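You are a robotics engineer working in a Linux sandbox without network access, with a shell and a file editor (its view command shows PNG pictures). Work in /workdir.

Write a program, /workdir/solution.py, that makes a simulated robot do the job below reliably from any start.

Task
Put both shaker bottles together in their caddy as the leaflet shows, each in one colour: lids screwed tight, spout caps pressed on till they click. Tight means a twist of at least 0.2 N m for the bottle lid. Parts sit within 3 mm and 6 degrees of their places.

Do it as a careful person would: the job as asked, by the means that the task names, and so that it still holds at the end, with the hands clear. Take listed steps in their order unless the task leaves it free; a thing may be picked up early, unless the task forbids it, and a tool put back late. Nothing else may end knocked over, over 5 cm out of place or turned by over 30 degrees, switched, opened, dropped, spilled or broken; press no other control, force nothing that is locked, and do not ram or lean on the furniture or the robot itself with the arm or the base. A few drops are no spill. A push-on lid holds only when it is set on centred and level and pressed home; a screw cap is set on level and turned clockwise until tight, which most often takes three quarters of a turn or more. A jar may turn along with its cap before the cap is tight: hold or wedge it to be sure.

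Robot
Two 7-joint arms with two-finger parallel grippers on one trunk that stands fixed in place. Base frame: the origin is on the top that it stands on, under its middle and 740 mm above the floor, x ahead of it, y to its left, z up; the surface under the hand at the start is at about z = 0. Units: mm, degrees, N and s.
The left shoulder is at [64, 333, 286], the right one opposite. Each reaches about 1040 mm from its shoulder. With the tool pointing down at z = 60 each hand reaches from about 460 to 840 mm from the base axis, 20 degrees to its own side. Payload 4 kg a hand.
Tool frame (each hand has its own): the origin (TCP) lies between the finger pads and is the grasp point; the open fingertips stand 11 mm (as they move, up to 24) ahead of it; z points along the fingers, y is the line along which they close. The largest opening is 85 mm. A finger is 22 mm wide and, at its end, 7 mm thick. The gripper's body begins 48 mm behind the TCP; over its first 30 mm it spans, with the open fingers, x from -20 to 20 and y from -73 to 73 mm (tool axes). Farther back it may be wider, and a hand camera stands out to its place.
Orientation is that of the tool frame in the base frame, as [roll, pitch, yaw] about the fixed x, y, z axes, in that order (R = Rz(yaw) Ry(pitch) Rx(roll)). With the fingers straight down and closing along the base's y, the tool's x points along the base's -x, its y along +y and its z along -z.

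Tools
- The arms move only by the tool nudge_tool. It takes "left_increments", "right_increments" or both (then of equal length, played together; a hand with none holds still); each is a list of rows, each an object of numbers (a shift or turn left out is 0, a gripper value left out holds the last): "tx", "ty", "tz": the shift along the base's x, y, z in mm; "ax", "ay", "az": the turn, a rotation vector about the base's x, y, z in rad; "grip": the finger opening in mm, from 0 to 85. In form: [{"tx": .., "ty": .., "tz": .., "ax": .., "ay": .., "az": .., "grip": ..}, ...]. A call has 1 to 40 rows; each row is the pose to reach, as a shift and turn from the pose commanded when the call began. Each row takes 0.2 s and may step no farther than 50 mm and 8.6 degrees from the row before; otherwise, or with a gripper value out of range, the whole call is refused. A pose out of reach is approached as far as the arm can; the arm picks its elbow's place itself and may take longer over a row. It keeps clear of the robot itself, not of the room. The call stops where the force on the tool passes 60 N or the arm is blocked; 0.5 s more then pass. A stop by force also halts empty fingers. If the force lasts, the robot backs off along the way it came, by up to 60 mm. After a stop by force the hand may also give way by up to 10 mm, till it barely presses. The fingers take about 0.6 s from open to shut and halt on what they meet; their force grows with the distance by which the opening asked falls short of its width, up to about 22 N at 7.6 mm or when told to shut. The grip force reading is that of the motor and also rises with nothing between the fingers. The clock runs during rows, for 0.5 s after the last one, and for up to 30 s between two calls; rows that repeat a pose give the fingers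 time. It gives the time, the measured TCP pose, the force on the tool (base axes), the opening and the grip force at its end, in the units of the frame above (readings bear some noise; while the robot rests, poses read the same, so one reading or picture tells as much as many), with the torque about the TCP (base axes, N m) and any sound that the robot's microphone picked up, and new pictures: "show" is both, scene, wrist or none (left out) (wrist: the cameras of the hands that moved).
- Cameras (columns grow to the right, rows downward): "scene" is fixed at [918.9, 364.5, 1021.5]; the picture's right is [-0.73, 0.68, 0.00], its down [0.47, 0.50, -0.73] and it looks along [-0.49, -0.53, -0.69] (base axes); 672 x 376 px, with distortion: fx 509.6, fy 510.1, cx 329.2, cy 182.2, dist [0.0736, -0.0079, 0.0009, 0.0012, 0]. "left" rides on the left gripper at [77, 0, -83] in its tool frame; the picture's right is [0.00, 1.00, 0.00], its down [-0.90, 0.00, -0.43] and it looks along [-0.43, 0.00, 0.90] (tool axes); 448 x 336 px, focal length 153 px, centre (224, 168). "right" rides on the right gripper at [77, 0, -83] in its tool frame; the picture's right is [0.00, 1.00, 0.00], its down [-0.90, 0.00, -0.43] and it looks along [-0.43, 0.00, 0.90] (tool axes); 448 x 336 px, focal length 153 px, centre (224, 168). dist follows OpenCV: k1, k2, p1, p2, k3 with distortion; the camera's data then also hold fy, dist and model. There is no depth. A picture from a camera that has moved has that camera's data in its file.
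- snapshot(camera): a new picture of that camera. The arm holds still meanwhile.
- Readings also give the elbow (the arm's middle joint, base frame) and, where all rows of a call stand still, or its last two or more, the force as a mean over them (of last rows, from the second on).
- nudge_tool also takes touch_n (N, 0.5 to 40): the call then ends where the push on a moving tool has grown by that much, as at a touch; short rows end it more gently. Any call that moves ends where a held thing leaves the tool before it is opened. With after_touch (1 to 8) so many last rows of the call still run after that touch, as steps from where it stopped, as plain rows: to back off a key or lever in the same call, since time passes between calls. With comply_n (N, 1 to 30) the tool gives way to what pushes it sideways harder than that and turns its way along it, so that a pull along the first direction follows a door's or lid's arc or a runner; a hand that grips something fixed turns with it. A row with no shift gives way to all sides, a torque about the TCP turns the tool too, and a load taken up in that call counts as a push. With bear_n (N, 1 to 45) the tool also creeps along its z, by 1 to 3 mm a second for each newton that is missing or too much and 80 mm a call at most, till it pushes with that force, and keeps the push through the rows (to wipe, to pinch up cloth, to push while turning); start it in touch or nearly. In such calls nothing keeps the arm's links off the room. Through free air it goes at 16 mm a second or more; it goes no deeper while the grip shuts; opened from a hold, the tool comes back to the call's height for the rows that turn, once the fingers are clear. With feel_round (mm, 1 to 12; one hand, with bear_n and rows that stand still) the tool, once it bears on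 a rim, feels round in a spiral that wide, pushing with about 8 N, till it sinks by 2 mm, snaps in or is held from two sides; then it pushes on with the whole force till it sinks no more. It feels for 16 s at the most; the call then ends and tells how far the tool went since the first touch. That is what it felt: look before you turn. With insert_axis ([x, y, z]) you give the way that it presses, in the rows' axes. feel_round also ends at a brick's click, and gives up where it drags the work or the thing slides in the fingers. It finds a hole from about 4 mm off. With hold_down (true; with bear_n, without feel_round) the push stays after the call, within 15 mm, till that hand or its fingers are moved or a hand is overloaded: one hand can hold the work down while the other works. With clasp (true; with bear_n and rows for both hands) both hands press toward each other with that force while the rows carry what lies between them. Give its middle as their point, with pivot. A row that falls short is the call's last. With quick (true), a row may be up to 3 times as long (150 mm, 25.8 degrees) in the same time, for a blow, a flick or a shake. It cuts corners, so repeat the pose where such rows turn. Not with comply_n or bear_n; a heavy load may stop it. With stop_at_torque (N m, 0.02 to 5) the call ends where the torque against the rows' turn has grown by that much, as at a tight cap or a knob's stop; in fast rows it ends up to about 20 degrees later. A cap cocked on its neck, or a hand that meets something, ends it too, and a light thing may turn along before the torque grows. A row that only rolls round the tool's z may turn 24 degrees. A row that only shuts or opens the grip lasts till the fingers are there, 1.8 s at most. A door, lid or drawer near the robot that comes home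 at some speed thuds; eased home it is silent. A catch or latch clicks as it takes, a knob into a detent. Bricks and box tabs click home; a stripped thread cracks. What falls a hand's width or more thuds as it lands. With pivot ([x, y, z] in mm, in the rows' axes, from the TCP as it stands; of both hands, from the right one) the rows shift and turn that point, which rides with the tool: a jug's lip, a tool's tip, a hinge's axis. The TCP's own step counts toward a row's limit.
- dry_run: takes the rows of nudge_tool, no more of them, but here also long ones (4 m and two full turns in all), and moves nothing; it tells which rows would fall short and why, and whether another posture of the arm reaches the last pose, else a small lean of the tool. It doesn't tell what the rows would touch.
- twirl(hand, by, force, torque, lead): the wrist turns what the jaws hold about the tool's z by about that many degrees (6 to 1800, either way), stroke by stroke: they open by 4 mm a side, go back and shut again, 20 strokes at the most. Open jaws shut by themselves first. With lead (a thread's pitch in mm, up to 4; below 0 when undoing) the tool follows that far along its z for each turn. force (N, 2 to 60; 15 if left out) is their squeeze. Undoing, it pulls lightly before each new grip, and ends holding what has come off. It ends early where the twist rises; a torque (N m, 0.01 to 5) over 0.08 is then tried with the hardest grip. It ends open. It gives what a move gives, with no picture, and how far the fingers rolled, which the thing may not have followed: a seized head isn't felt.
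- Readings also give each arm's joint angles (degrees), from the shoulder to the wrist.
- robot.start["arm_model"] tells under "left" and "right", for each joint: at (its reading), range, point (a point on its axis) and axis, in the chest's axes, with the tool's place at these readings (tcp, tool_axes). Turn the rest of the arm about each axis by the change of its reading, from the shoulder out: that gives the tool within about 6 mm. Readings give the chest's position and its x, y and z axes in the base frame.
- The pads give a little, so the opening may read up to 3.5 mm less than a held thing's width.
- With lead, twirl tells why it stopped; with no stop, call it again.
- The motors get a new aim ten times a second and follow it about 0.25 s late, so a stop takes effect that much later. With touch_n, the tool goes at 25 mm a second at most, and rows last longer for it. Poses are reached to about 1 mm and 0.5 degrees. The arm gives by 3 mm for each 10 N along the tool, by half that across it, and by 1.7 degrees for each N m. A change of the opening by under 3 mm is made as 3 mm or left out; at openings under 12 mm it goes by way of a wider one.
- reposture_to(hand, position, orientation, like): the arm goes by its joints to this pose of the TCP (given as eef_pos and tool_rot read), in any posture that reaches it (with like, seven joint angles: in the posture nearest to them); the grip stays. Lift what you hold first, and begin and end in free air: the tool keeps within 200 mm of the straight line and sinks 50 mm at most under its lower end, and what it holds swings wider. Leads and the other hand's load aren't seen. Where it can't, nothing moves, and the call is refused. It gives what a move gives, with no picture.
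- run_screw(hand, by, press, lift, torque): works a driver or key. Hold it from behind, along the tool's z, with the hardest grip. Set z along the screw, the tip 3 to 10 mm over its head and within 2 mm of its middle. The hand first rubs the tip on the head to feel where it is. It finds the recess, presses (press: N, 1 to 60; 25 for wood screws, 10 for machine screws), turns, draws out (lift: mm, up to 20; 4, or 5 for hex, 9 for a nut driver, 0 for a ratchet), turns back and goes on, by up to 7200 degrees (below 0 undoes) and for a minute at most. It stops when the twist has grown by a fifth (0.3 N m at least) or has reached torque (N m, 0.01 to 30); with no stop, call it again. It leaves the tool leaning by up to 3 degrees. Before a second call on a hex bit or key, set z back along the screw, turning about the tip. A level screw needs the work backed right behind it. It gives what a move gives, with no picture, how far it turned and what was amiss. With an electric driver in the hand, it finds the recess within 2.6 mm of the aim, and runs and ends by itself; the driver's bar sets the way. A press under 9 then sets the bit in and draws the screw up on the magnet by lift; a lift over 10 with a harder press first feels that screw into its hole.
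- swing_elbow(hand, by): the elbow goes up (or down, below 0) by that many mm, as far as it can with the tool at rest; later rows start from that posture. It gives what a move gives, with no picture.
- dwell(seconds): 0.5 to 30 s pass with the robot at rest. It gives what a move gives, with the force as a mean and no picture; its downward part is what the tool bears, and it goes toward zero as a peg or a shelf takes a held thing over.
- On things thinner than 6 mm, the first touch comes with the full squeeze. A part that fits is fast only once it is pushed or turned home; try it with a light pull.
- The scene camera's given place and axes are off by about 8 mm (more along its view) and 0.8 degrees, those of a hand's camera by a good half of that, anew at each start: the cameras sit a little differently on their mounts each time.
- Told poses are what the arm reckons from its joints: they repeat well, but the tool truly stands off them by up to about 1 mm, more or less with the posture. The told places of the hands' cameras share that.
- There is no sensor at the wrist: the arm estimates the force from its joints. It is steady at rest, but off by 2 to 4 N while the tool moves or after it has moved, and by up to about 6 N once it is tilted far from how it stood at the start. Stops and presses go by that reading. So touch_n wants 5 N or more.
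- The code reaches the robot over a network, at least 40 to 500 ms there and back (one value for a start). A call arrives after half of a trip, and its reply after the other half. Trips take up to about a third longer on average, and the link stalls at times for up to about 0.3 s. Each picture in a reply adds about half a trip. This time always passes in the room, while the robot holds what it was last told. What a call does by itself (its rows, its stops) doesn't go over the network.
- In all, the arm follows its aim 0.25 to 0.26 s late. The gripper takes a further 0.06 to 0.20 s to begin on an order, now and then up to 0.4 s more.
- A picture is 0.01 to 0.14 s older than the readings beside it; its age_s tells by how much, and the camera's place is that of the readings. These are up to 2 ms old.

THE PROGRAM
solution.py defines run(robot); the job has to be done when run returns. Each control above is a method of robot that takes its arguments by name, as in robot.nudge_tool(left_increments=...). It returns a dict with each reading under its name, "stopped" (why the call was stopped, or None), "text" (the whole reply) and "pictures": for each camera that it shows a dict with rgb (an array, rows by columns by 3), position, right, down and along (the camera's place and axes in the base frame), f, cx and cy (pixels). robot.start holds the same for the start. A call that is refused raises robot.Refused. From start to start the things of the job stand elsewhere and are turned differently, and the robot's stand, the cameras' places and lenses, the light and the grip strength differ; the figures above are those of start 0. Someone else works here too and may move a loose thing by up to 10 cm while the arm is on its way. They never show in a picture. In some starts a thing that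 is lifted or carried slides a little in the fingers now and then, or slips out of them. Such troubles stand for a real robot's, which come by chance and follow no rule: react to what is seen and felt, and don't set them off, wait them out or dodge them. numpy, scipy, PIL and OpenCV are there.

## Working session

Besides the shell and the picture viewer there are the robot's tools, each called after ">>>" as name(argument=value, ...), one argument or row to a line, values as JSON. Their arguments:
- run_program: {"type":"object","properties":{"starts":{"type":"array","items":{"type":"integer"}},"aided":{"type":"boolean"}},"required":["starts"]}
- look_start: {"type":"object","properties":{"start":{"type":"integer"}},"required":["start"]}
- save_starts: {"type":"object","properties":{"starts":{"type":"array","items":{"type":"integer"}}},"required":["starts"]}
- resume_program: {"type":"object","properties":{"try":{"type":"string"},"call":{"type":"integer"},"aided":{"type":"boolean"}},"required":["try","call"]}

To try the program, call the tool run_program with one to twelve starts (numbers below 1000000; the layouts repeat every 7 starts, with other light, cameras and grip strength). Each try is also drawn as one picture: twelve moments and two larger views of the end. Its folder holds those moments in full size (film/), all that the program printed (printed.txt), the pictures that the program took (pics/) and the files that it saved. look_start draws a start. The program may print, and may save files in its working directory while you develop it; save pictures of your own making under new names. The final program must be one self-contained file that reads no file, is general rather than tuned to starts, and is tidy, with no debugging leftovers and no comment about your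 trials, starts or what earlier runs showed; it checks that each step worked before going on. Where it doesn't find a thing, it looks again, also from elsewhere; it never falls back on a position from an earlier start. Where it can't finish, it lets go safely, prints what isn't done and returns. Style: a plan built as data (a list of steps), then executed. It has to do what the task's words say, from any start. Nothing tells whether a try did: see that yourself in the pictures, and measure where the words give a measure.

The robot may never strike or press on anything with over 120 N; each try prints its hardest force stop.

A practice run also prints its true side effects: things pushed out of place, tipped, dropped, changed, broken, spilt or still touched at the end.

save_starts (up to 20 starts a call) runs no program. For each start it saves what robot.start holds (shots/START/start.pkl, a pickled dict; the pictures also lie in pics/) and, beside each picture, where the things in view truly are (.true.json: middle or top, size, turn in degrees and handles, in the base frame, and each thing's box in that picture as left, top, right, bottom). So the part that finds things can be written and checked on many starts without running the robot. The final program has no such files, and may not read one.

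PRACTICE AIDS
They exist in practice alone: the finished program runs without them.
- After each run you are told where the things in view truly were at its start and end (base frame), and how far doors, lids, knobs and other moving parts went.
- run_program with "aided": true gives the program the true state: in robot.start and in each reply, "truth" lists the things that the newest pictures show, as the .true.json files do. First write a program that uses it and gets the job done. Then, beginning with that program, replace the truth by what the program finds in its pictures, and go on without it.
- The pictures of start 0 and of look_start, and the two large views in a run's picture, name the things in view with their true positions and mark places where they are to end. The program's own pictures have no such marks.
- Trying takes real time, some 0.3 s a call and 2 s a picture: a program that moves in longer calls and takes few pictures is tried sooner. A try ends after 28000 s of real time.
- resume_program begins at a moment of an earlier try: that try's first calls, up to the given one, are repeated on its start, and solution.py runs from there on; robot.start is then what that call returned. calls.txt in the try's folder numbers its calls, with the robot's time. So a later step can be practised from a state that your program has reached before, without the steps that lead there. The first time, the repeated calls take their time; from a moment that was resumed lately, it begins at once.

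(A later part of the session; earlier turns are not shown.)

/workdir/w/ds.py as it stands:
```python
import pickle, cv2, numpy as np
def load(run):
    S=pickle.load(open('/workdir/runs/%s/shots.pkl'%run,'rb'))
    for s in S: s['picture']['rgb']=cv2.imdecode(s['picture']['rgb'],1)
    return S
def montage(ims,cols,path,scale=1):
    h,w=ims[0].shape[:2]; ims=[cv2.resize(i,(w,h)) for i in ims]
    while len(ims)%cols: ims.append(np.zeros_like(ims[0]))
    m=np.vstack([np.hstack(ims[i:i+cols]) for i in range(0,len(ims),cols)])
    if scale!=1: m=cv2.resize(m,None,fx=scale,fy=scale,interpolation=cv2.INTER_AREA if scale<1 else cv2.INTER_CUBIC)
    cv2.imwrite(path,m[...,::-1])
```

```bash
cd /workdir && cat src/d_motion.py
```

```text
# ---------------------------------------------------------------- moving

def between(start, end, step):
    """Postures on the straight way of the joints, the last one included."""
    count = int(abs(end.joints - start.joints).max() / step) + 1
    return [start.arm.forward(joints) for joints in np.linspace(start.joints, end.joints, count + 1)[1:-1]] + [end]


def route(here, goal, room, detours=150):
    """Postures that lead clear to the goal: straight up, across by the joints, straight down."""
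    def lifts(posture):
        found, least = [], min(room(posture) - 2, 4)
        for lift in range(0, 300, 25):
            raised = posture.shifted(lift * UP) if lift else posture
            distance = room(raised)
            if lift and (raised.slack() < min(0, posture.slack()) or distance < least):
                break
            if distance > 5:
                found.append((lift ** 2 + 3000 * max(15 - distance, 0), raised, min(distance - 2, 14)))
        return found

    def clear(start, end, need):
        count = int(abs(end.joints - start.joints).max() / 3) + 2
        steps = np.linspace(start.joints, end.joints, count + 1)[1:-1]
        return all(room(here.arm.forward(joints)) > need for first in (2, 0, 3, 1) for joints in steps[first::4])

    ends = sorted(product(lifts(here), lifts(goal)), key=lambda pair: pair[0][0] + pair[1][0])
    for (_, start, first), (_, end, last) in ends:
        if clear(start, end, min(first, last)):
            return [start, end]
    chance = np.random.default_rng(0)
    for _ in range(detours if ends else 0):
        (_, start, first), (_, end, last) = ends[chance.integers(len(ends))]
        share = chance.uniform(0.2, 0.8, 7)
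        via = here.arm.forward(share * start.joints + (1 - share) * end.joints + chance.normal(0, 15, 7))
        if via.slack() > 0 and via.place[2] < 550 and room(via) > 20 and clear(start, via, first) and clear(via, end, last):
            return [start, via, end]
    return None


class Hand:
    """One arm and its gripper: readings, straight moves and planned ways."""

    def __init__(self, cell, side):
        self.cell, self.side, self.arm = cell, side, cell.arms[side]
        self.load, self.parked = None, False

    def reading(self, name):
        return np.array(self.cell.state[f"{self.side}_{name}"], float)

    @property
    def place(self):
        return self.reading("eef_pos")

    @property
    def axes(self):
        return Rotation.from_euler("xyz", self.reading("tool_rot"), degrees=True).as_matrix()

    @property
    def opening(self):
        return float(self.reading("gripper_width"))

    @property
    def posture(self):
        return replace(self.arm.forward(self.reading("joint angles")), place=self.place, axes=self.axes)

    def play(self, poses, grip=None, **options):
        """Play poses as rows; returns why the motion stopped early, or None."""
        self.parked = False
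        for first in range(0, len(poses), 40):
            rows = []
            for place, axes in poses[first:first + 40]:
                row = dict(zip(("tx", "ty", "tz", "ax", "ay", "az"),
                               np.r_[place - self.place, rotvec(axes @ self.axes.T)].tolist()))
                rows.append(row if grip is None else dict(row, grip=float(grip)))
            stopped = self.cell.call("nudge_tool", **{f"{self.side}_increments": rows}, **options)
            if stopped:
                return stopped
        return None

    def line(self, *goals, step=25.0, swing=6.0):
        """Poses from here through the goals, each a place and tool axes."""
        poses = [(self.place, self.axes)]
        for place, axes in goals:
            start, frame = poses[-1]
            spin = rotvec(axes @ frame.T)
            count = max(np.linalg.norm(place - start) / step, np.degrees(np.linalg.norm(spin)) / swing)
            for share in np.linspace(0, 1, int(count) + 2)[1:]:
                poses.append((start + share * (place - start), cv2.Rodrigues(share * spin)[0] @ frame))
        return poses[1:]

    def move(self, place, axes=None, step=25.0, grip=None, within=4.0):
        """Go straight through free air and make sure of having arrived."""
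        axes = self.axes if axes is None else axes
        for _ in range(3):
            poses = self.line((place, axes), step=step)
            stopped = self.play(poses + poses[-1:], grip)
            if stopped:
                raise Trouble(f"the {self.side} arm was stopped: {stopped}")
            if np.linalg.norm(self.place - place) < within:
                return
        if np.linalg.norm(self.place - place) > 4:
            raise Trouble(f"the {self.side} arm falls short")

    def feel(self, shift, force=7.0, step=3.0):
        """Go slowly by this shift until something is touched; returns the way that is left."""
        goal, axes = self.place + shift, self.axes
        for _ in range(4):
            before = self.place
            stopped = self.play(self.line((goal, axes), step=step), touch_n=force)
            if not stopped or "left the tool" in stopped or (self.place - before) @ unit(shift) < 1:
                break
        return (goal - self.place) @ unit(shift)

    def grip(self, opening):
        self.play([(self.place, self.axes)] * 2, float(np.clip(opening, 0, 85)))
        return self.opening

    def rise(self, by, step=20.0):
        self.move(self.place + by * UP, step=step)

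    def spheres(self, posture, opening):
        """The hand and the rims of what it carries."""
        spheres = [posture.hand(opening)]
        if self.load:
            part, foot, axis = self.load
            ring = np.array([heading(angle) for angle in range(0, 360, 45)]) @ frame_of(axis).T
            for radius, height in ((part.radius, 0), (part.radius, part.height / 2)):
                points = (foot + height * axis + radius * ring) @ posture.axes.T + posture.place
                spheres.append(np.c_[points, np.full(8, 2.0)])
        return np.vstack(spheres)

    def room(self, opening, other=None, without=()):
        """A function that gives a posture's least distance to the things and the other arm."""
        things = self.cell.world.room([*without, *(self.load or ())[:1]])
        other = other or self.cell.other(self).posture
        others = other.hand(70), other.links()

        def distance(posture):
            hand, links = self.spheres(posture, opening), posture.links()
            return min(things(np.vstack([hand, links[:7]])), apart((hand, links), others))
        return distance

    def travel(self, goal):
        """Go to a posture along a clear way."""
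        self.follow(route(self.posture, goal, self.room(self.opening)))
        self.move(goal.place, goal.axes)

    def follow(self, stops):
        if stops is None:
            raise Trouble(f"no clear way for the {self.side} arm")
        if np.linalg.norm(stops[0].place - self.place) > 1:
            self.move(stops[0].place, step=20)
        for start, end in zip(stops, stops[1:]):
            change = abs(end.joints - start.joints)
            if self.load or change.max() < 20:
                goals = [(item.place, item.axes) for item in between(start, end, 4)]
                stopped = self.play(self.line(*goals, step=30, swing=8))
            else:
                hops = between(start, end, 55 * change.max() / max(change[:4].max(), 1))
                stopped = next(filter(None, map(self.reposture, hops)), None)
            if stopped:
                raise Trouble(f"the {self.side} arm was stopped: {stopped}")

    def reposture(self, goal):
        self.parked = False
        orientation = Rotation.from_matrix(goal.axes).as_euler("xyz", degrees=True)
        try:
            return self.cell.call("reposture_to", hand=self.side, position=goal.place.tolist(),
                                  orientation=orientation.tolist(), like=goal.joints.tolist())
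        except self.cell.robot.Refused:
            return self.play(self.line((goal.place, goal.axes)))

    def park(self):
        if not self.parked:
            self.travel(self.cell.rest(self))
            self.parked = True


class Cell:
    """The robot with its latest readings, and what it knows of the table."""

    def __init__(self, robot):
        self.robot, self.state, self.heard = robot, robot.start, ""
        self.arms = {side: Arm(robot.start, side) for side in SIDES}
        self.world = World(self.arms)
        self.hands = [Hand(self, side) for side in SIDES]

    def call(self, name, **arguments):
        self.state = getattr(self.robot, name)(**arguments)
        self.heard += str(self.state.get("heard") or "")
        return self.state["stopped"]

    def other(self, hand):
        return self.hands[hand is self.hands[0]]

    def rest(self, hand):
        """A high posture out of the way: to the arm's own side if the work stands before it."""
        arm, caddy = hand.arm, self.world.caddy
        aside = caddy.foot is not None and np.linalg.norm((caddy.middle - arm.shoulder)[:2]) < 450
        yaw = -85 * arm.sign if aside else 0
        return arm.inverse(np.r_[arm.shoulder[:2], 340] + 380 * heading(yaw), attitude(yaw))

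    def use(self, hand):
        self.other(hand).park()
        return hand
```

```bash
cd /workdir && cat src/e_skills.py && cat src/dev.py && cat src/c_stub.py
```

```text
# ---------------------------------------------------------------- picking and placing

TILTS = (0, 8, -8, 15, -15, 22, -22, 30)
YAWS = range(-180, 180, 15)
ENTRY_DEPTH = {"bottle": CADDY_TOP - WELL_FLOOR, "ball": 3.0, "grid": GRID_SINK, "lid": LID_SINK, "cap": CAP_SINK}
VIEW_HEIGHT, HOLD_RISE = 65.0, 80.0


def support(world, part):
    """The thing that the part goes into or onto."""
    if part.kind == "bottle":
        return world.caddy
    return world.parts["lid" if part.kind == "cap" else "bottle", part.colour]


def seat(world, part):
    """Where the part's foot belongs when the hand lets it go."""
    if part.kind == "bottle":
        return world.caddy.well(part.colour)
    return support(world, part).top - ENTRY_DEPTH[part.kind] * UP


def grasp_place(part, foot, axes):
    """Where the TCP goes to hold an upright part with its foot here."""
    above, inset = {"bottle": (part.height - 44, 20), "ball": (6, 6), "grid": (12, 6)}.get(part.kind, (2.5, 6))
    ahead = axes[:, 2]
    tips = foot + (above + 11 * np.linalg.norm(ahead[:2])) * UP + inset * ahead * [1, 1, 0]
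    return tips - reach_of_tips(part.width) * ahead


def stances(hand, place_for, tilt, openings, rise, without):
    """The usable ways to stand at a spot with this tilt: (cost, roll, posture, opening)."""
    found, rest = [], hand.cell.rest(hand.cell.other(hand))
    rooms = [hand.room(opening, rest, without) for opening in openings]
    for yaw in YAWS:
        axes = attitude(yaw, tilt)
        low = hand.arm.inverse(place_for(axes), axes)
        if low.slack() < 2 or (high := low.shifted(rise * UP)).slack() < 2:
            continue
        roll, slack = wrap(yaw - hand.arm.outward(low.place)), min(low.slack(), high.slack())
        column = low, replace(low, place=low.place + 20 * UP)
        for opening, room in zip(openings, rooms):
            near, far = min(map(room, column)), room(high)
            if near > 1 and far > 8:
                cost = abs(roll) / 12 + max(8 - slack, 0) + 2 * max(5 - near, 0) + max(15 - far, 0)
                found.append((cost + (openings[0] - opening) / 2, roll, low, opening))
    return found


def choose_grasp(cell, part, goal):
    """The hand, its postures at the part and at the goal, and the opening to come with."""
    best = (np.inf,)
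    stack = [other for other in cell.world.parts.values() if other.colour == part.colour and other.fitted]
    openings = (min(part.width + 22, 85), part.width + 10)
    for tilt, hand in product(TILTS, cell.hands):
        if abs(tilt) >= best[0]:
            break
        puts = stances(hand, lambda axes: grasp_place(part, goal, axes), tilt, (part.width + 10,),
                       ENTRY_DEPTH[part.kind] + VIEW_HEIGHT, [part, *stack])
        picks = puts and stances(hand, lambda axes: grasp_place(part, part.foot, axes), tilt, openings, 110, [part])
        for pick, put in product(picks, puts):
            cost = abs(tilt) + pick[0] + put[0] + abs(pick[1] - put[1]) / 6
            if cost < best[0]:
                best = cost, hand, pick[2], put[2], pick[3]
    if len(best) == 1:
        raise Trouble(f"no way to take the {part}")
    return best[1:]


def fetch(cell, part, goal):
    """Take the part; returns the hand and the yaw that it is to be set down with."""
    for _ in range(5):
        hand, pick, put, opening = choose_grasp(cell, part, goal)
        cell.use(hand).grip(opening)
        planned = part.foot.copy()
        tips = pick.place[2] - reach_of_tips(opening) - 11 * abs(pick.axes[2, 0])
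        clear = part.top[2] + 8 - tips
        hand.travel(pick.shifted((clear + 55) * UP))
        cell.eyes.look(hand, part)
        if np.linalg.norm(part.foot - planned) > 8:
            continue
        aim = part.foot.copy()
        hand.move(grasp_place(part, aim, pick.axes) + clear * UP, pick.axes, step=12)
        cell.eyes.look(hand, part)
        if np.linalg.norm(part.foot - aim) > 4:
            continue
        place = grasp_place(part, part.foot, pick.axes)
        hand.move(place + clear * UP, pick.axes, within=0.8)
        short = hand.feel(place - hand.place, force=6)
        if short > 2 or abs(hand.grip(0) - part.width + 1) > 3.5:
            hand.grip(opening)
            hand.rise(clear + 20)
            raise Trouble(f"the fingers did not get hold of the {part}")
        offset = hand.axes.T @ (part.foot - hand.place)
        hand.load = part, offset * [1, 0, 1], unit(hand.axes.T @ part.axis * [1, 0, 1])
        return hand, yaw_and_tilt(put.axes)[0]
    raise Trouble(f"the {part} does not stay where it was seen")


def holding_pose(hand, foot, yaw):
    """The tool pose that puts the held part upright with its foot here."""
    _, offset, axis = hand.load
    axes = attitude(yaw, np.degrees(np.arctan2(-axis[0], -axis[2])))
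    return foot - axes @ offset, axes


def lower(cell, hand, part, yaw):
    """Lower the held part onto its seat, trying round about if it lands on the rim."""
    depth = ENTRY_DEPTH[part.kind]
    tries = [np.zeros(3)] + [size * heading(angle + 30 * size) for size in (1.3, 2.6) for angle in range(0, 360, 60)]
    for offset in tries:
        place, axes = holding_pose(hand, seat(cell.world, part) + offset, yaw)
        hand.move(place + (depth + 5) * UP, axes, step=15, within=0.6)
        if part.kind == "ball":
            hand.feel(place - hand.place)
            return
        short = hand.feel(place - 4 * UP - hand.place) - 4
        note("lower", part, offset, "short", round(short, 1))
        if short < {"bottle": 8, "grid": 5, "lid": 3.5, "cap": 9.5}[part.kind]:
            return
        hand.rise(5)
    raise Trouble(f"the {part} does not go into its place")


def install(cell, part):
    """Fetch a part and set it into its place."""
    world = cell.world
    hand, yaw = fetch(cell, part, seat(world, part))
    view = seat(world, part) + (ENTRY_DEPTH[part.kind] + VIEW_HEIGHT) * UP
    hand.travel(hand.arm.inverse(*holding_pose(hand, view, yaw)))
    cell.eyes.look(hand, support(world, part))
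    lower(cell, hand, part, yaw)
    hand.grip(part.width + (6 if part.kind in ("ball", "grid") else 12))
    hand.load = None
    part.foot, part.axis, part.fitted = seat(world, part), UP.copy(), True
    if part.kind == "ball":
        part.foot[2] = WELL_FLOOR + 5
    hand.rise(45 + (part.kind == "bottle") * 40)
    hand.grip(70)
    cell.eyes.look(hand, part)


# ---------------------------------------------------------------- screwing and pressing

def turning_ways(hand, lid, room):
    """The ways to swing the seated lid to and fro: (distance, merit, spheres, yaw, tilt, posture above)."""
    opening, foot = lid.width + 12, lid.foot - LID_TRAVEL * UP
    for tilt in (0, 8, -8, 15, -15, 22, -22, 29, -29):
        ring = []
        for yaw in range(0, 360, 10):
            low = hand.arm.inverse(grasp_place(lid, foot, attitude(yaw, tilt)), attitude(yaw, tilt))
            ring.append((low, room(low.hand(opening)) if low.slack() > 2 else 0))
        for index in range(36):
            sweep, distances = zip(*[ring[(index + step) % 36] for step in range(-2, 3)])
            if min(distances) < 4 or np.ptp([posture.joints[6] for posture in sweep]) > 150:
                continue
            above = sweep[-1].shifted(60 * UP)
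            slack = min(posture.slack() for posture in (*sweep, above))
            if slack > 2:
                body = [np.vstack(spheres) for spheres in zip(*[(item.hand(opening), item.links()) for item in sweep[::2]])]
                stretch = max(50 - min(posture.joints[3] for posture in sweep), 0)
                yield min(distances), min(slack, 9) / 3 - abs(tilt) / 5 - stretch / 3, body, 10 * index, tilt, above


def holding_ways(hand, bottle, room):
    """The ways to hold the bottle from the side: (distance, merit, spheres, posture)."""
    stack = np.array([block(bottle.foot, bottle.top[2] + 16, bottle.radius + 1)])
    for yaw, tilt, drop, swivel in product(range(0, 360, 10), (-85, -78, -70, 58), (48, 40), range(-60, 61, 30)):
        axes = attitude(yaw, tilt)
        posture = hand.arm.inverse(bottle.top - drop * UP - 8 * axes[:, 2], axes, swivel)
        if posture.slack() < 4 or (above := posture.shifted(HOLD_RISE * UP)).slack() < 4:
            continue
        distance = min(room(np.vstack([item.hand(bottle.width + 22), item.links()[:9]])) for item in (posture, above))
        if distance > 4 and clearance(posture.hand(bottle.width + 22), stack) > 4:
            merit = min(posture.slack(), above.slack(), 15) / 3 - abs(swivel) / 30
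            yield distance, merit, (posture.hand(bottle.width), posture.links()), posture


def choose_screwing(cell, bottle, lid):
    """The hand that holds the bottle, its posture, and the other hand's yaw and tilt."""
    room = cell.world.room([part for part in cell.world.parts.values() if part.colour == bottle.colour and part.fitted])
    pairs = []
    for holder in cell.hands:
        turns = list(turning_ways(cell.other(holder), lid, room))
        for hold, turning in product(holding_ways(holder, bottle, room) if turns else (), turns):
            near = np.array([hold[0], turning[0], apart(hold[2], turning[2]), (gap(hold[2][1], turning[2][1]) - 30) / 2])
            if near.min() > 4:
                pairs.append((hold[1] + turning[1] - (120 / near).sum(), holder, hold[3], *turning[3:], near))
    for _, holder, hold, yaw, tilt, above, near in sorted(pairs, key=lambda pair: -pair[0])[:40]:
        turner = cell.other(holder)
        if (route(cell.rest(turner), above, turner.room(lid.width + 12, hold), 40) and
                route(cell.rest(holder), hold.shifted(HOLD_RISE * UP), holder.room(bottle.width + 22, cell.rest(turner)), 40)):
            note("near", near, len(pairs))
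            return holder, hold, yaw, tilt, above
    raise Trouble(f"no room for two hands at the {bottle}")


def screw(cell, lid):
    """Hold the bottle with one hand and turn the lid with the other until it is tight."""
    bottle, half = cell.world.parts["bottle", lid.colour], 20
    holder, hold, yaw, tilt, above = choose_screwing(cell, bottle, lid)
    note("screw", holder.side, yaw_and_tilt(hold.axes), hold.swivel, hold.place, "turner", yaw, tilt, half)
    turner, planned, opening = cell.other(holder), bottle.foot.copy(), lid.width + 12
    cell.use(holder).grip(bottle.width + 22)
    holder.travel(hold.shifted(HOLD_RISE * UP))
    cell.eyes.look(holder, lid)
    holder.move(hold.place + (bottle.foot - planned) + HOLD_RISE * UP, hold.axes, step=12, within=0.8)
    if holder.feel(-HOLD_RISE * UP, force=8, step=5) > 3 or abs(holder.grip(0) - bottle.width + 1) > 4:
        raise Trouble(f"the {bottle} is not held")
    first = attitude(yaw + half, tilt)
    turner.grip(opening)
    turner.travel(above)
    cell.eyes.look(turner, lid)
    turner.move(grasp_place(lid, lid.foot, first) + 25 * UP, first, step=12, within=0.7)
    if turner.feel(-25 * UP) > 2:
        raise Trouble(f"the fingers do not get round the {lid}")
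    turned, stops = 0.0, 0
    while turned < 800 and stops < 2:
        foot = np.r_[lid.foot[:2], bottle.top[2] - LID_SINK - min(turned / 90, LID_TRAVEL)]
        sweep = [(grasp_place(lid, foot, axes), axes)
                 for axes in (attitude(angle, tilt) for angle in np.arange(yaw + half, yaw - half - 1, -5))]
        turner.move(*sweep[0], within=0.8)
        turner.grip(0)
        before = turner.reading("wrist_torque")[2], holder.reading("wrist_torque")[2]
        stopped = turner.play(sweep[1:], stop_at_torque=0.35)
        done = wrap(yaw + half - yaw_and_tilt(turner.axes)[0])
        turned += done
        stops = stops + 1 if stopped else 0
        note("stroke", round(done), round(turned), before, turner.reading("wrist_torque"), holder.reading("wrist_torque"), turner.reading("contact_force"), stopped and stopped[:70])
        cell.eyes.spy(turner)
        turner.grip(opening)
        turner.play(turner.line(*sweep[:max(round(done / 5), 1)][::-1], swing=8))
    lid.foot = foot
    turner.rise(25)
    turner.move(above.place, above.axes)
    cell.eyes.look(turner, lid)
    holder.grip(bottle.width + 22)
    turner.park()
    holder.rise(HOLD_RISE, step=12)
    cell.eyes.look(holder, lid)


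def press(cell, cap):
    """Press the cap home with the closed fingertips."""
    best = (np.inf,)

    def place_for(axes):
        edge = 9 * axes[:, 0] * -np.sign(round(axes[2, 0], 2))
        return cap.top - reach_of_tips(0) * axes[:, 2] - edge

    for hand, tilt in product(cell.hands, TILTS):
        for cost, _, posture, _ in stances(hand, place_for, tilt, (0,), 50, [cap]):
            cost += abs(tilt) + (np.linalg.norm(hand.place - posture.place) > 120) * 8
            best = min(best, (cost, hand, posture), key=lambda item: item[0])
    _, hand, posture = best
    cell.use(hand).travel(posture.shifted(50 * UP))
    hand.grip(0)
    cell.eyes.look(hand, cap)
    hand.move(place_for(posture.axes) + 8 * UP, posture.axes, step=10, within=0.7)
    hand.feel(-20 * UP)
    for force in (15, 25, 35, 45):
        cell.heard = ""
        hand.play([(hand.place, hand.axes)] * 8, bear_n=force)
        note("press", force, hand.place, hand.reading("contact_force"), cell.heard)
    hand.rise(50)
    hand.grip(70)
    cell.eyes.look(hand, cap)


# ---------------------------------------------------------------- the job

PLAN = [(skill, kind, colour)
        for kind, skills in (("bottle", [install]), ("ball", [install]), ("grid", [install]),
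                             ("lid", [install, screw]), ("cap", [install, press]))
        for colour in ("yellow", "teal") for skill in skills]


def run(robot):
    cell, first = begin(robot)
    try:
        if first < 0: cell.eyes.survey()
        for index, (skill, kind, colour) in enumerate(PLAN):
            if index < first: continue
            checkpoint(cell, index, skill.__name__, kind, colour)
            skill(cell, cell.world.parts[kind, colour])
        for hand in cell.hands:
            hand.park()
    except Trouble as trouble:
        note("FAILED", trouble); print("FAILED", skill.__name__, kind, colour, trouble)
        cell.eyes.shot("scene")
    finally:
        dump()


import pickle, time
np.set_printoptions(precision=1, suppress=True, linewidth=200)
_log = open('log.txt', 'w'); _shots = []; _t0 = time.time()
def note(*a): print('%6.1f' % _cell[0].state['t'] if _cell else '', '#%d' % _n[0], *a, file=_log, flush=True)
_cell = []; _n = [0]
def record(cell, side, r, tag=''):
    _n[0] += tag != 'start'
    hands = {h.side: dict(place=h.place, axes=h.axes, opening=h.opening, joints=h.reading('joint angles'), load=h.load and (h.load[0].kind, h.load[0].colour, h.load[1], h.load[2])) for h in cell.hands}
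    P = dict(r['pictures'][side]); P['rgb'] = cv2.imencode('.png', P['rgb'])[1]
    _shots.append(dict(side=side, tag=tag, picture=P, truth=r.get('truth'), hands=hands, t=cell.state['t'], call=_n[0]))
def dump():
    pickle.dump(_shots, open('shots.pkl', 'wb')); note('real time', round(time.time()-_t0), 'cpu', round(time.process_time()))
_call = Cell.call
def _logged(self, name, **k):
    _cell[:] = [self]
    s = _call(self, name, **k); _n[0] += 1
    side = k.get('hand') or ('left' if 'left_increments' in k else 'right'); L = self.state
    opts = {a: b for a, b in k.items() if a in ('touch_n', 'bear_n', 'stop_at_torque', 'feel_round')}
    extra = [l for l in L['text'].split('\n') if l and not l.startswith(('left_', 'right_', 'left joints', 'right joints', 'chest', 't:', 'stopped in'))]
    note('   .', name[:3], side[0], len(k.get(side+'_increments', [])), L[side+'_eef_pos'], np.round(yaw_and_tilt(Rotation.from_euler('xyz', L[side+'_tool_rot'], degrees=True).as_matrix())), 'F', L[side+'_contact_force'], 'w', L[side+'_gripper_width'], 'q', np.round(L[side+'_joint angles']).astype(int), opts or '', (s or '')[:110], str(extra)[:200] if extra else '')
    return s
Cell.call = _logged

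import io, zlib, base64
RESUME = None
def checkpoint(cell, index, *what):
    note('STEP', index, *what)
    class P(pickle.Pickler):
        def persistent_id(self, o):
            if o is cell.robot: return 'robot'
            if o is cell.state: return 'state'
            if isinstance(o, type) and globals().get(o.__name__) is o and o.__module__ == __name__: return o.__name__
    f = io.BytesIO(); P(f).dump((cell, index, _n[0])); open('step%02d.bin' % index, 'wb').write(f.getvalue())
def begin(robot):
    if RESUME is None: return Cell(robot), -1
    class U(pickle.Unpickler):
        def persistent_load(self, n): return robot if n == 'robot' else robot.start if n == 'state' else globals()[n]
    cell, index, _n[0] = U(io.BytesIO(zlib.decompress(base64.b64decode(RESUME)))).load()
    return cell, index


class Eyes:
    def __init__(self, cell):
        self.cell = cell
    def shot(self, side, tag=''):
        r = self.cell.robot.snapshot(camera=side)
        record(self.cell, side, r, tag)
        return r
    def absorb(self, r, side, only=None):
        w = self.cell.world; P = r['pictures'][side]
        balls = []
        for t in r['truth']:
            n = t['name']
            if 'size' not in t: continue
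            c = np.array(t['centre'], float)
            if n == 'bottle caddy': w.caddy = Caddy(c*[1,1,0], t['yaw']); continue
            if 'tray' in n:
                if not any(np.linalg.norm(x.middle-c) < 60 for x in w.trays): w.trays.append(Tray(c*[1,1,0], np.array(t['size'][:2])/2, t['yaw']))
                continue
            kind = {'shaker bottle': 'bottle', 'mixing ball': 'ball', 'strainer grid': 'grid', 'bottle lid': 'lid', 'spout cap': 'cap'}.get(n)
            if not kind: continue
            if kind in ('ball', 'cap'):
                ps = [w.parts[kind, k] for k in ('yellow', 'teal')]
                known = [p for p in ps if p.foot is not None and np.linalg.norm(p.middle-c) < 55]
                if known: p = min(known, key=lambda p: np.linalg.norm(p.middle-c))
                elif all(p.foot is not None for p in ps): continue
                elif kind == 'ball': p = ps[ps[0].foot is not None]
                else:
                    d = c-P['position']; u, v = np.array([d@P['right'], d@P['down']])/(d@P['along'])*P['f']+[224, 168]
                    if not (0 < u < 447 and 0 < v < 335): continue
                    px = P['rgb'][int(v), int(u)].astype(int)
                    if abs(px[0]-px[2]) < 50: continue
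                    p = ps[int(px[0] < px[2])]
            else:
                p = w.parts[kind, 'teal' if t['size'][0] in (58, 46, 60) else 'yellow']
            if any(h.load and h.load[0] is p for h in self.cell.hands): continue
            if t['tilt'] > 15 and kind != 'ball': note('TIPPED', p, t)
            p.foot = np.r_[c[:2], c[2]-p.height/2 if t['tilt'] > 1 else t['foot_top_z'][0]]
    def look(self, hand, thing):
        r = self.shot(hand.side, str(thing)[:20]); self.absorb(r, hand.side)
        if hand.load:
            p, f, a = hand.load; at = hand.place+hand.axes@(f+a*p.height/2)
            ts = [t for t in r['truth'] if 'size' in t and abs(t['size'][2]-p.height) < 1]
            t = min(ts, key=lambda t: np.linalg.norm(t['centre']-at))
            d = np.array(t['centre'])-at
            note('INHAND', p, (hand.axes.T@d).round(1), 'world', d.round(1), 'tilt', t['tilt'] if p.kind != 'ball' else '')
            if np.linalg.norm(d) > 25: raise Trouble('lost')
            if np.linalg.norm(d) > 1.5: hand.load = p, f+hand.axes.T@d*[1,0,1], a
        elif getattr(thing, 'fitted', 0): note('SEATED', thing, thing.foot)
    def spy(self, hand):
        r = self.shot(hand.side, 'spy')
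        note('SPY', [(t['name'][-6:], t['size'][0], t['centre'], t['yaw'], t['tilt']) for t in r['truth'] if t['name'] in ('bottle lid', 'shaker bottle', 'spout cap') and np.linalg.norm((t['centre']-hand.place)[:2]) < 30])
    def survey(self):
        cell = self.cell
        for side in ('scene', 'left', 'right'): record(cell, side, dict(cell.robot.start), 'start')
        for hand in cell.hands:
            hand.rise(max(340-hand.place[2], 1))
        left, right = cell.hands
        left.park()
        for yaw in (-65, 0, 65):
            right.travel(right.arm.inverse(np.r_[right.arm.shoulder[:2], 330] + 350*heading(yaw), attitude(yaw)))
            self.absorb(self.shot('right', 'survey'), 'right')
        note({str(p): p.foot for p in cell.world.parts.values()})
        for hand in (left, right):
            cell.use(hand)
            spots = [t.middle for t in cell.world.trays]+[cell.world.caddy.middle]
            room = hand.room(85)
            for spot in spots:
                out = hand.arm.outward(spot)
                for roll, z in ((-60, 170), (60, 170), (0, 170)):
                    axes = attitude(out+roll)
                    g = hand.arm.inverse(np.r_[spot[:2], z]-25*heading(out+roll), axes)
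                    if g.slack() > 3 and room(g) > 15:
                        hand.travel(g); self.absorb(self.shot(hand.side, 'close'), hand.side)
```

```bash
cd /workdir && ls runs | tail -30 && grep -h -i "heard\|snap\|click\|thud" runs/022_start2*/log.txt | cut -c1-260 | head -30; grep -h " press " runs/022_start2*/log.txt | head -30; ls w
```

```text
002_start9
003_start2
004_start0
005_start0
006_start0
007_start7
008_start14
008_start21
009_start21
010_start21
011_start21
012_start21
013_start21
014_start21
015_start21
016_start21
017_start21
018_start21
019_start21
019_start23
019_start25
020_start21
021_start21
022_start21
022_start22
022_start23
 229.1 #117    . nud r 2 [201.7, -255.9, 134.0] [30. 15.] F [0.2, 0.9, 0.8] w 34.3 q [  3  12 -29 137   7  47  -8]   ['heard: thud']
 268.0 #141    . nud r 2 [213.8, -358.1, 153.8] [-15.   8.] F [-0.3, 1.0, 1.4] w 33.9 q [-27   1 -16 141   0  46  -4]   ['heard: thud']
 957.2 #529    . nud l 4 [196.1, -259.8, 161.1] [-90.   0.] F [-0.2, 1.1, 2.2] w 0.0 q [73 48 -8 62  6 72  9] {'touch_n': 7.0} stopped in row 4 (left hand): the force on the tool changed by as much as was asked; the commanded pose now li ['heard: snap']
1031.1 #570    . nud r 7 [210.9, -356.6, 180.6] [-15.   0.] F [0.6, 0.9, -0.7] w 0.0 q [-10 -11   0 143   0  49  -5] {'touch_n': 7.0} stopped in row 6 (right hand): the force on the tool changed by as much as was asked; the commanded pose now l ['heard: snap']
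 231.7 #140    . nud r 2 [219.8, -372.4, 150.7] [-15.   8.] F [0.7, -0.1, 0.5] w 34.1 q [-31   3 -16 140   1  46  -1]   ['heard: thud']
 817.6 #525    . nud l 8 [194.8, -277.6, 159.4] [-30.  -1.] F [1.1, 4.6, 24.7] w 0.0 q [ 77  49   0  58   0  72 -47] {'bear_n': 25}  ['heard: snap']
 817.6 #525 press 25 [ 194.8 -277.6  159.4] [ 1.1  4.6 24.7] snap
 882.4 #567    . nud r 8 [219.7, -373.0, 179.6] [-15.  -0.] F [0.4, -0.2, 24.3] w 0.0 q [-15  -9   1 142   0  47   1] {'bear_n': 25}  ['heard: snap']
 882.4 #567 press 25 [ 219.7 -373.   179.6] [ 0.4 -0.2 24.3] snap
 254.2 #127    . nud r 2 [205.5, -429.7, 134.1] [-30.  15.] F [-0.8, -2.1, -0.9] w 34.6 q [  4  14  44 137  -9  48  18]   ['heard: thud']
 303.4 #155    . nud l 2 [209.6, -326.6, 154.7] [225.  -8.] F [-0.9, 0.5, 1.0] w 33.8 q [ 77  55   9  48 -15  75  66]   ['heard: thud']
 825.3 #455    . nud r 8 [203.3, -427.9, 164.8] [-30.  -0.] F [-2.7, 0.5, 23.5] w 0.0 q [-51  -5 -15 142  -2  43   8] {'bear_n': 25}  ['heard: snap']
 825.3 #455 press 25 [ 203.3 -427.9  164.8] [-2.7  0.5 23.5] snap
 888.2 #493    . nud r 8 [202.8, -326.4, 180.4] [0. 7.] F [-0.9, -1.6, 26.3] w 0.0 q [  0  -6  -1 140   0  54  -1] {'bear_n': 25}  ['heard: snap']
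 888.2 #493 press 25 [ 202.8 -326.4  180.4] [-0.9 -1.6 26.3] snap
 945.3 #522 STEP 11 press cap yellow
 959.6 #530 press 15 [ 196.  -260.1  160.7] [-0.9  3.2 15.1] 
 962.1 #531 press 25 [ 196.3 -260.6  160.6] [-1.4  4.9 25. ] 
 964.6 #532 press 35 [ 196.5 -261.2  160.5] [-1.2  7.6 34.6] 
 967.0 #533 press 45 [ 196.6 -261.6  160.5] [-2.6 11.3 45.2] 
1020.7 #564 STEP 13 press cap teal
1034.8 #572 press 15 [ 211.3 -356.7  179.9] [-2.8  1.2 16.8] 
1037.2 #573 press 25 [ 211.7 -357.   179.7] [-2.5  2.5 25.4] 
1039.6 #574 press 35 [ 212.4 -357.4  179.4] [-3.3  3.  34.6] 
1042.0 #575 press 45 [ 213.1 -356.9  179.4] [-4.3  2.6 42.5] 
 802.2 #516 STEP 11 press cap yellow
 815.5 #524 press 15 [ 194.3 -276.7  160.3] [ 1.9  2.9 15. ] 
 817.6 #525 press 25 [ 194.8 -277.6  159.4] [ 1.1  4.6 24.7] snap
 819.8 #526 press 35 [ 195.4 -278.6  159.4] [ 0.6  6.1 35. ] 
 822.0 #527 press 45 [ 195.4 -279.7  159.4] [-0.2  9.2 45.7] 
 868.5 #558 STEP 13 press cap teal
 880.2 #566 press 15 [ 219.3 -373.2  180.8] [ 1.   0.1 14.7] 
 882.4 #567 press 25 [ 219.7 -373.   179.6] [ 0.4 -0.2 24.3] snap
 884.5 #568 press 35 [ 220.4 -373.   179.6] [-1.2 -0.1 35.6] 
 886.8 #569 press 45 [ 220.8 -373.3  179.4] [-3.6  1.5 47.1] 
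 809.4 #446 STEP 11 press cap yellow
 822.9 #454 press 15 [ 202.5 -427.8  166.1] [-0.9 -0.1 14.2] 
 825.3 #455 press 25 [ 203.3 -427.9  164.8] [-2.7  0.5 23.5] snap
 827.6 #456 press 35 [ 203.7 -428.6  164.6] [-2.1  1.2 34.3] 
 830.0 #457 press 45 [ 204.  -429.   164.5] [-3.7  2.  43.5] 
 871.6 #484 STEP 13 press cap teal
 885.8 #492 press 15 [ 202.5 -326.5  181.6] [-1.4 -2.5 15.1] 
 888.2 #493 press 25 [ 202.8 -326.4  180.4] [-0.9 -1.6 26.3] snap
 890.6 #494 press 35 [ 203.1 -326.7  180.2] [-1.8 -0.2 34.7] 
 893.0 #495 press 45 [ 203.3 -326.6  180. ] [-1.7 -0.9 46. ] 
a.png
b.png
cal.pkl
ds.py
e1.py
e10.py
e11.py
e2.py
e3.py
e4.py
e5.py
e6.py
e7.py
e8.py
e9.py
fake.py
geo.py
h1.py
h2.py
ik1.py
kin0.py
lib0.py
lib1.py
log.txt
m.py
m2.py
model.py
mont.py
o1.txt
o2.txt
p1.py
p2.py
p3.py
pe.py
q1.py
q10.py
q11.py
q12.py
q2.py
q3.py
q4.py
q5.py
q6.py
q7.py
q8.py
q9.py
ref.pkl
ref2.pkl
s1.py
scenes.png
scenes2.png
src_ctx2
src_ctx4a
surv.pkl
t.py
v1.py
v2.py
v3.py
v4.py
wrists.png
```

```bash
cd /workdir && grep -h " lower " runs/022_start2*/log.txt | head -40; grep -h "stroke" runs/022_start23/log.txt | cut -c1-200 | head -40; cat w/pe.py; cat w/q6.py
```

```text
 155.3 #71 lower yellow bottle [0. 0. 0.] short -0.2
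 193.6 #94 lower teal bottle [0. 0. 0.] short 0.1
 306.2 #164 lower yellow grid [0. 0. 0.] short 0.1
 355.0 #192 lower teal grid [0. 0. 0.] short -0.2
 400.3 #218 lower yellow lid [0. 0. 0.] short -0.1
 690.6 #378 lower teal lid [0. 0. 0.] short -0.0
 940.7 #518 lower yellow cap [0. 0. 0.] short 4.7
1016.0 #560 lower teal cap [0. 0. 0.] short 3.9
 145.9 #77 lower yellow bottle [0. 0. 0.] short -0.2
 175.4 #97 lower teal bottle [0. 0. 0.] short -0.1
 264.2 #162 lower yellow grid [0. 0. 0.] short 0.5
 310.0 #192 lower teal grid [0. 0. 0.] short -0.2
 349.7 #219 lower yellow lid [0. 0. 0.] short 0.0
 581.0 #368 lower teal lid [0. 0. 0.] short -0.1
 798.4 #512 lower yellow cap [0. 0. 0.] short 4.3
 864.6 #554 lower teal cap [0. 0. 0.] short 4.0
 151.8 #69 lower yellow bottle [0. 0. 0.] short 0.3
 197.3 #96 lower teal bottle [0. 0. 0.] short 18.8
 202.8 #99 lower teal bottle [1.  0.8 0. ] short 0.2
 349.1 #185 lower yellow grid [0. 0. 0.] short 0.2
 383.9 #207 lower teal grid [0. 0. 0.] short 0.1
 416.2 #228 lower yellow lid [0. 0. 0.] short 0.5
 537.0 #293 lower teal lid [0. 0. 0.] short 0.6
 805.1 #442 lower yellow cap [0. 0. 0.] short 4.8
 867.0 #480 lower teal cap [0. 0. 0.] short 4.5
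 466.7 #254 stroke 11 11 (np.float64(-0.29), np.float64(-0.34)) [ 0.1 -0.2 -0. ] [ 0.1  0.1 -0.5] [ 2.5  0.6 -0.7] stopped in row 3 (left hand): the torque grew by the amount asked; the
 478.5 #262 stroke 39 50 (np.float64(-0.14), np.float64(-0.46)) [ 0.1 -0.1 -0.1] [ 0.4 -0.  -0.2] [ 1.  -0.1 -1.8] stopped in row 8 (left hand): the torque grew by the amount asked; the
 596.8 #320 stroke 40 40 (np.float64(-0.09), np.float64(0.01)) [0.5 0.2 0.2] [ 0.2 -0.4 -0.1] [-0.9 -1.3 -1.4] None
 608.4 #327 stroke 40 80 (np.float64(0.24), np.float64(-0.09)) [ 0.7 -0.1  0.1] [0.1 0.1 0.1] [-1.2 -3.4 -2. ] None
 619.0 #333 stroke 40 120 (np.float64(0.15), np.float64(-0.12)) [0.1 0.  0.2] [ 0.3 -0.2  0.1] [-2.2 -1.1 -1. ] None
 628.5 #339 stroke 40 160 (np.float64(0.01), np.float64(0.01)) [0.4 0.1 0.1] [ 0.4 -0.1 -0.2] [-0.1 -2.1  2. ] None
 638.9 #345 stroke 40 200 (np.float64(-0.08), np.float64(-0.07)) [ 0.2 -0.1 -0. ] [ 0.4 -0.3 -0.1] [-2.1 -1.6 -0.7] None
 649.6 #351 stroke 40 239 (np.float64(0.1), np.float64(-0.03)) [ 0.4  0.  -0.1] [ 0.3 -0.3 -0. ] [-2.2 -0.1  1.3] None
 659.5 #357 stroke 40 279 (np.float64(0.06), np.float64(-0.03)) [0.3 0.2 0.2] [ 0.4 -0.3 -0.2] [ 0.3 -1.1 -0.9] None
 673.4 #365 stroke 40 319 (np.float64(0.0), np.float64(0.02)) [ 0.4 -0.1  0.1] [ 0.1 -0.3  0.1] [-1.7 -2.6 -0.3] None
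 683.2 #371 stroke 40 359 (np.float64(0.07), np.float64(0.16)) [0.5 0.  0.1] [ 0.3 -0.4 -0.1] [-1.3 -3.3 -1.7] None
 695.2 #378 stroke 40 399 (np.float64(0.03), np.float64(0.07)) [ 0.4 -0.1 -0.1] [ 0.3 -0.3 -0.1] [-2.8 -0.6 -2.4] None
 705.4 #384 stroke 40 439 (np.float64(0.07), np.float64(0.01)) [0.3 0.3 0.1] [ 0.3 -0.3  0.1] [-0.7  1.4 -1. ] None
 716.6 #391 stroke 40 479 (np.float64(-0.07), np.float64(-0.05)) [0.2 0.4 0.2] [ 0.4 -0.4 -0.3] [ 0.7 -0.6  4.6] None
 726.7 #397 stroke 40 519 (np.float64(-0.02), np.float64(-0.01)) [0.2 0.1 0.3] [ 0.5 -0.1 -0.1] [-0.6 -0.1 -1.3] None
 737.5 #404 stroke 21 539 (np.float64(0.05), np.float64(-0.07)) [ 0.5 -0.1 -0.3] [ 0.1 -0.4  0.2] [-1.5 -2.  -1.3] stopped in row 5 (right hand): the torque grew by the amount asked; th
 745.0 #410 stroke 3 542 (np.float64(0.05), np.float64(-0.06)) [ 0.3  0.2 -0.2] [ 0.2 -0.1  0.1] [ 1.8 -0.2 -2.4] stopped in row 2 (right hand): the torque grew by the amount asked; th
import sys, time
from ds import *
src=''.join(open('/workdir/src/%s.py'%n).read() for n in ('a_base','b_world','c_sight','c_eyes'))
exec(compile(src,'sol','exec'))
from scipy.optimize import least_squares
np.set_printoptions(precision=2, suppress=True, linewidth=190)
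START=pickle.load(open('/workdir/shots/0/start.pkl','rb')); ARMS={k:Arm(START,k) for k in SIDES}
KIND={'shaker bottle': 'bottle', 'mixing ball': 'ball', 'strainer grid': 'grid', 'bottle lid': 'lid', 'spout cap': 'cap'}
def note(*a):
    if '-v' in sys.argv: print(*a)
def posture_of(s,k): h=s['hands'][k]; return replace(ARMS[k].forward(h['joints']),place=h['place'],axes=h['axes'])
def view_of(s,errors):
    sp=np.vstack([np.vstack([posture_of(s,k).hand(h['opening']),posture_of(s,k).links()[1:],ARMS[k].column()]) for k,h in s['hands'].items()])
    return View(s['picture'],errors[s['side']],posture_of(s,s['side']),sp)
def truth_things(s,view):
    out=[]
    for t in s['truth'] or []:
        if 'size' not in t: continue
        n=t['name']; c=np.array(t['centre'],float)
        if n=='bottle caddy': th=Caddy('caddy'); th.foot=c*[1,1,0]; th.frame=turn(UP,t['yaw'])
        elif 'tray' in n: th=Tray('lid tray' if 'lid' in n else 'bottle tray',np.array(t['size'][:2])/2); th.foot=c*[1,1,0]; th.frame=turn(UP,t['yaw'])
        elif n in KIND:
            k=KIND[n]; col='teal' if t['size'][0] in (58,46,60) else 'yellow'
            if k=='cap':
                px=view.project(c[None]); col='teal' if sample(view.tones['teal'],px)[0]>sample(view.tones['yellow'],px)[0] else 'yellow'
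            th=Part(k,col); th.foot=np.r_[c[:2], c[2]-th.height/2 if t['tilt']>1 else t['foot_top_z'][0]]; th.tilt=t['tilt'] if k!='ball' else 0
        else: continue
        out.append(th)
    for th in out:
        if th.kind=='bottle' and abs(th.foot[2]-10)<1.5:
            th.buried=26
            for g in out:
                if g.kind=='grid' and np.linalg.norm(g.foot-th.top+14*UP)<5: g.fitted=True; th.hollows=[g.hollows[0]+(th.height-14)*UP]
        if th.kind=='ball': th.name+=str(id(th))
    return out
def cover_for(view,thing,things,robot=True):
    d=lambda t: np.linalg.norm(t.middle-view.eye)
    others=[t for t in things if t is not thing and isinstance(t,Part) and t.kind!='ball' and (d(t)<d(thing) or t.colour==thing.colour and thing.kind!='ball' or not isinstance(thing,Part))]
    return view.silhouette(others)|view.robot(400*robot)
def draw(view,edges_list,box=(0,0,448,336),z=3):
    x0,y0,x1,y1=box; im=cv2.resize(view.picture['rgb'][y0:y1,x0:x1],None,fx=z,fy=z,interpolation=cv2.INTER_CUBIC)
    for e in edges_list:
        if e is None: continue
        for p in view.project(e.thing.placed(view.outline(e.thing,view.robot(0))[0])): cv2.circle(im,tuple(((p-[x0,y0]+.5)*z-.5).round().astype(int).tolist()),0,(255,0,255),-1)
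        for p in e.pixels: cv2.circle(im,tuple(((p-[x0,y0]+.5)*z-.5).round().astype(int).tolist()),1,(255,0,0),-1)
    return im

class FakeCell:
    def __init__(s): s.world=World(ARMS)
def compare(world,T,what=None):
    out=[]
    for th in what or [world.caddy,*world.trays,*world.parts.values()]:
        if th.foot is None: out.append('%s MISSING'%th.name); continue
        c=[t for t in T if t.kind==th.kind and (t.name==th.name or th.kind=='ball')]
        if not c: continue
        t=min(c,key=lambda t:np.linalg.norm(t.foot-th.foot)); d=th.foot-t.foot
        out.append('%s%s %.1f,%.1f'%(th.kind[:3],(th.colour or ' ')[0],*d[:2])+(' y%.1f'%(wrap(th.yaw-t.yaw) if th.kind=='caddy' else wrap(2*(th.yaw-t.yaw))/2) if not th.colour else ''))
    return ' | '.join(out)
from pe import *
REF=pickle.load(open('ref2.pkl','rb')); OUT={}; import os, copy as cp
W=pickle.load(open('surv.pkl','rb')) if os.path.exists('surv.pkl') else {}
for run in sys.argv[1:]:
    S=load(run); e=Eyes(FakeCell()); w=e.world; SV=[s for s in S if s['tag']=='survey']; V=[view_of(s,e.errors) for s in SV]
    T=sum([truth_things(s,v) for s,v in zip(SV,V)],[])
    if run not in W:
        for group in ([*w.trays],[w.caddy],[p for p in w.parts.values() if p.kind!='ball'],[p for p in w.parts.values() if p.kind=='ball']): e.find(group,V)
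        W[run]={t.name:(t.foot,t.frame) for t in w.things()}; pickle.dump(W,open('surv.pkl','wb'))
    for t in [w.caddy,*w.trays,*w.parts.values()]:
        if t.name in W[run]: t.foot,t.frame=W[run][t.name]
    print(run,compare(w,T))
    for side in SIDES:
        t=time.time(); r=e.calibrate(side,[view_of(s,e.errors) for s in S if s['tag']=='close' and s['side']==side])
        print(' ',side,'%.1fs'%(time.time()-t),np.round(r,2),e.errors[side],'-ref',e.errors[side]-REF[run][side]); print('   ',compare(w,T))
    OUT[run]=(e.errors,{t.name:(t.foot,t.frame) for t in w.things()})
pickle.dump(OUT,open('cal.pkl','wb'))
```

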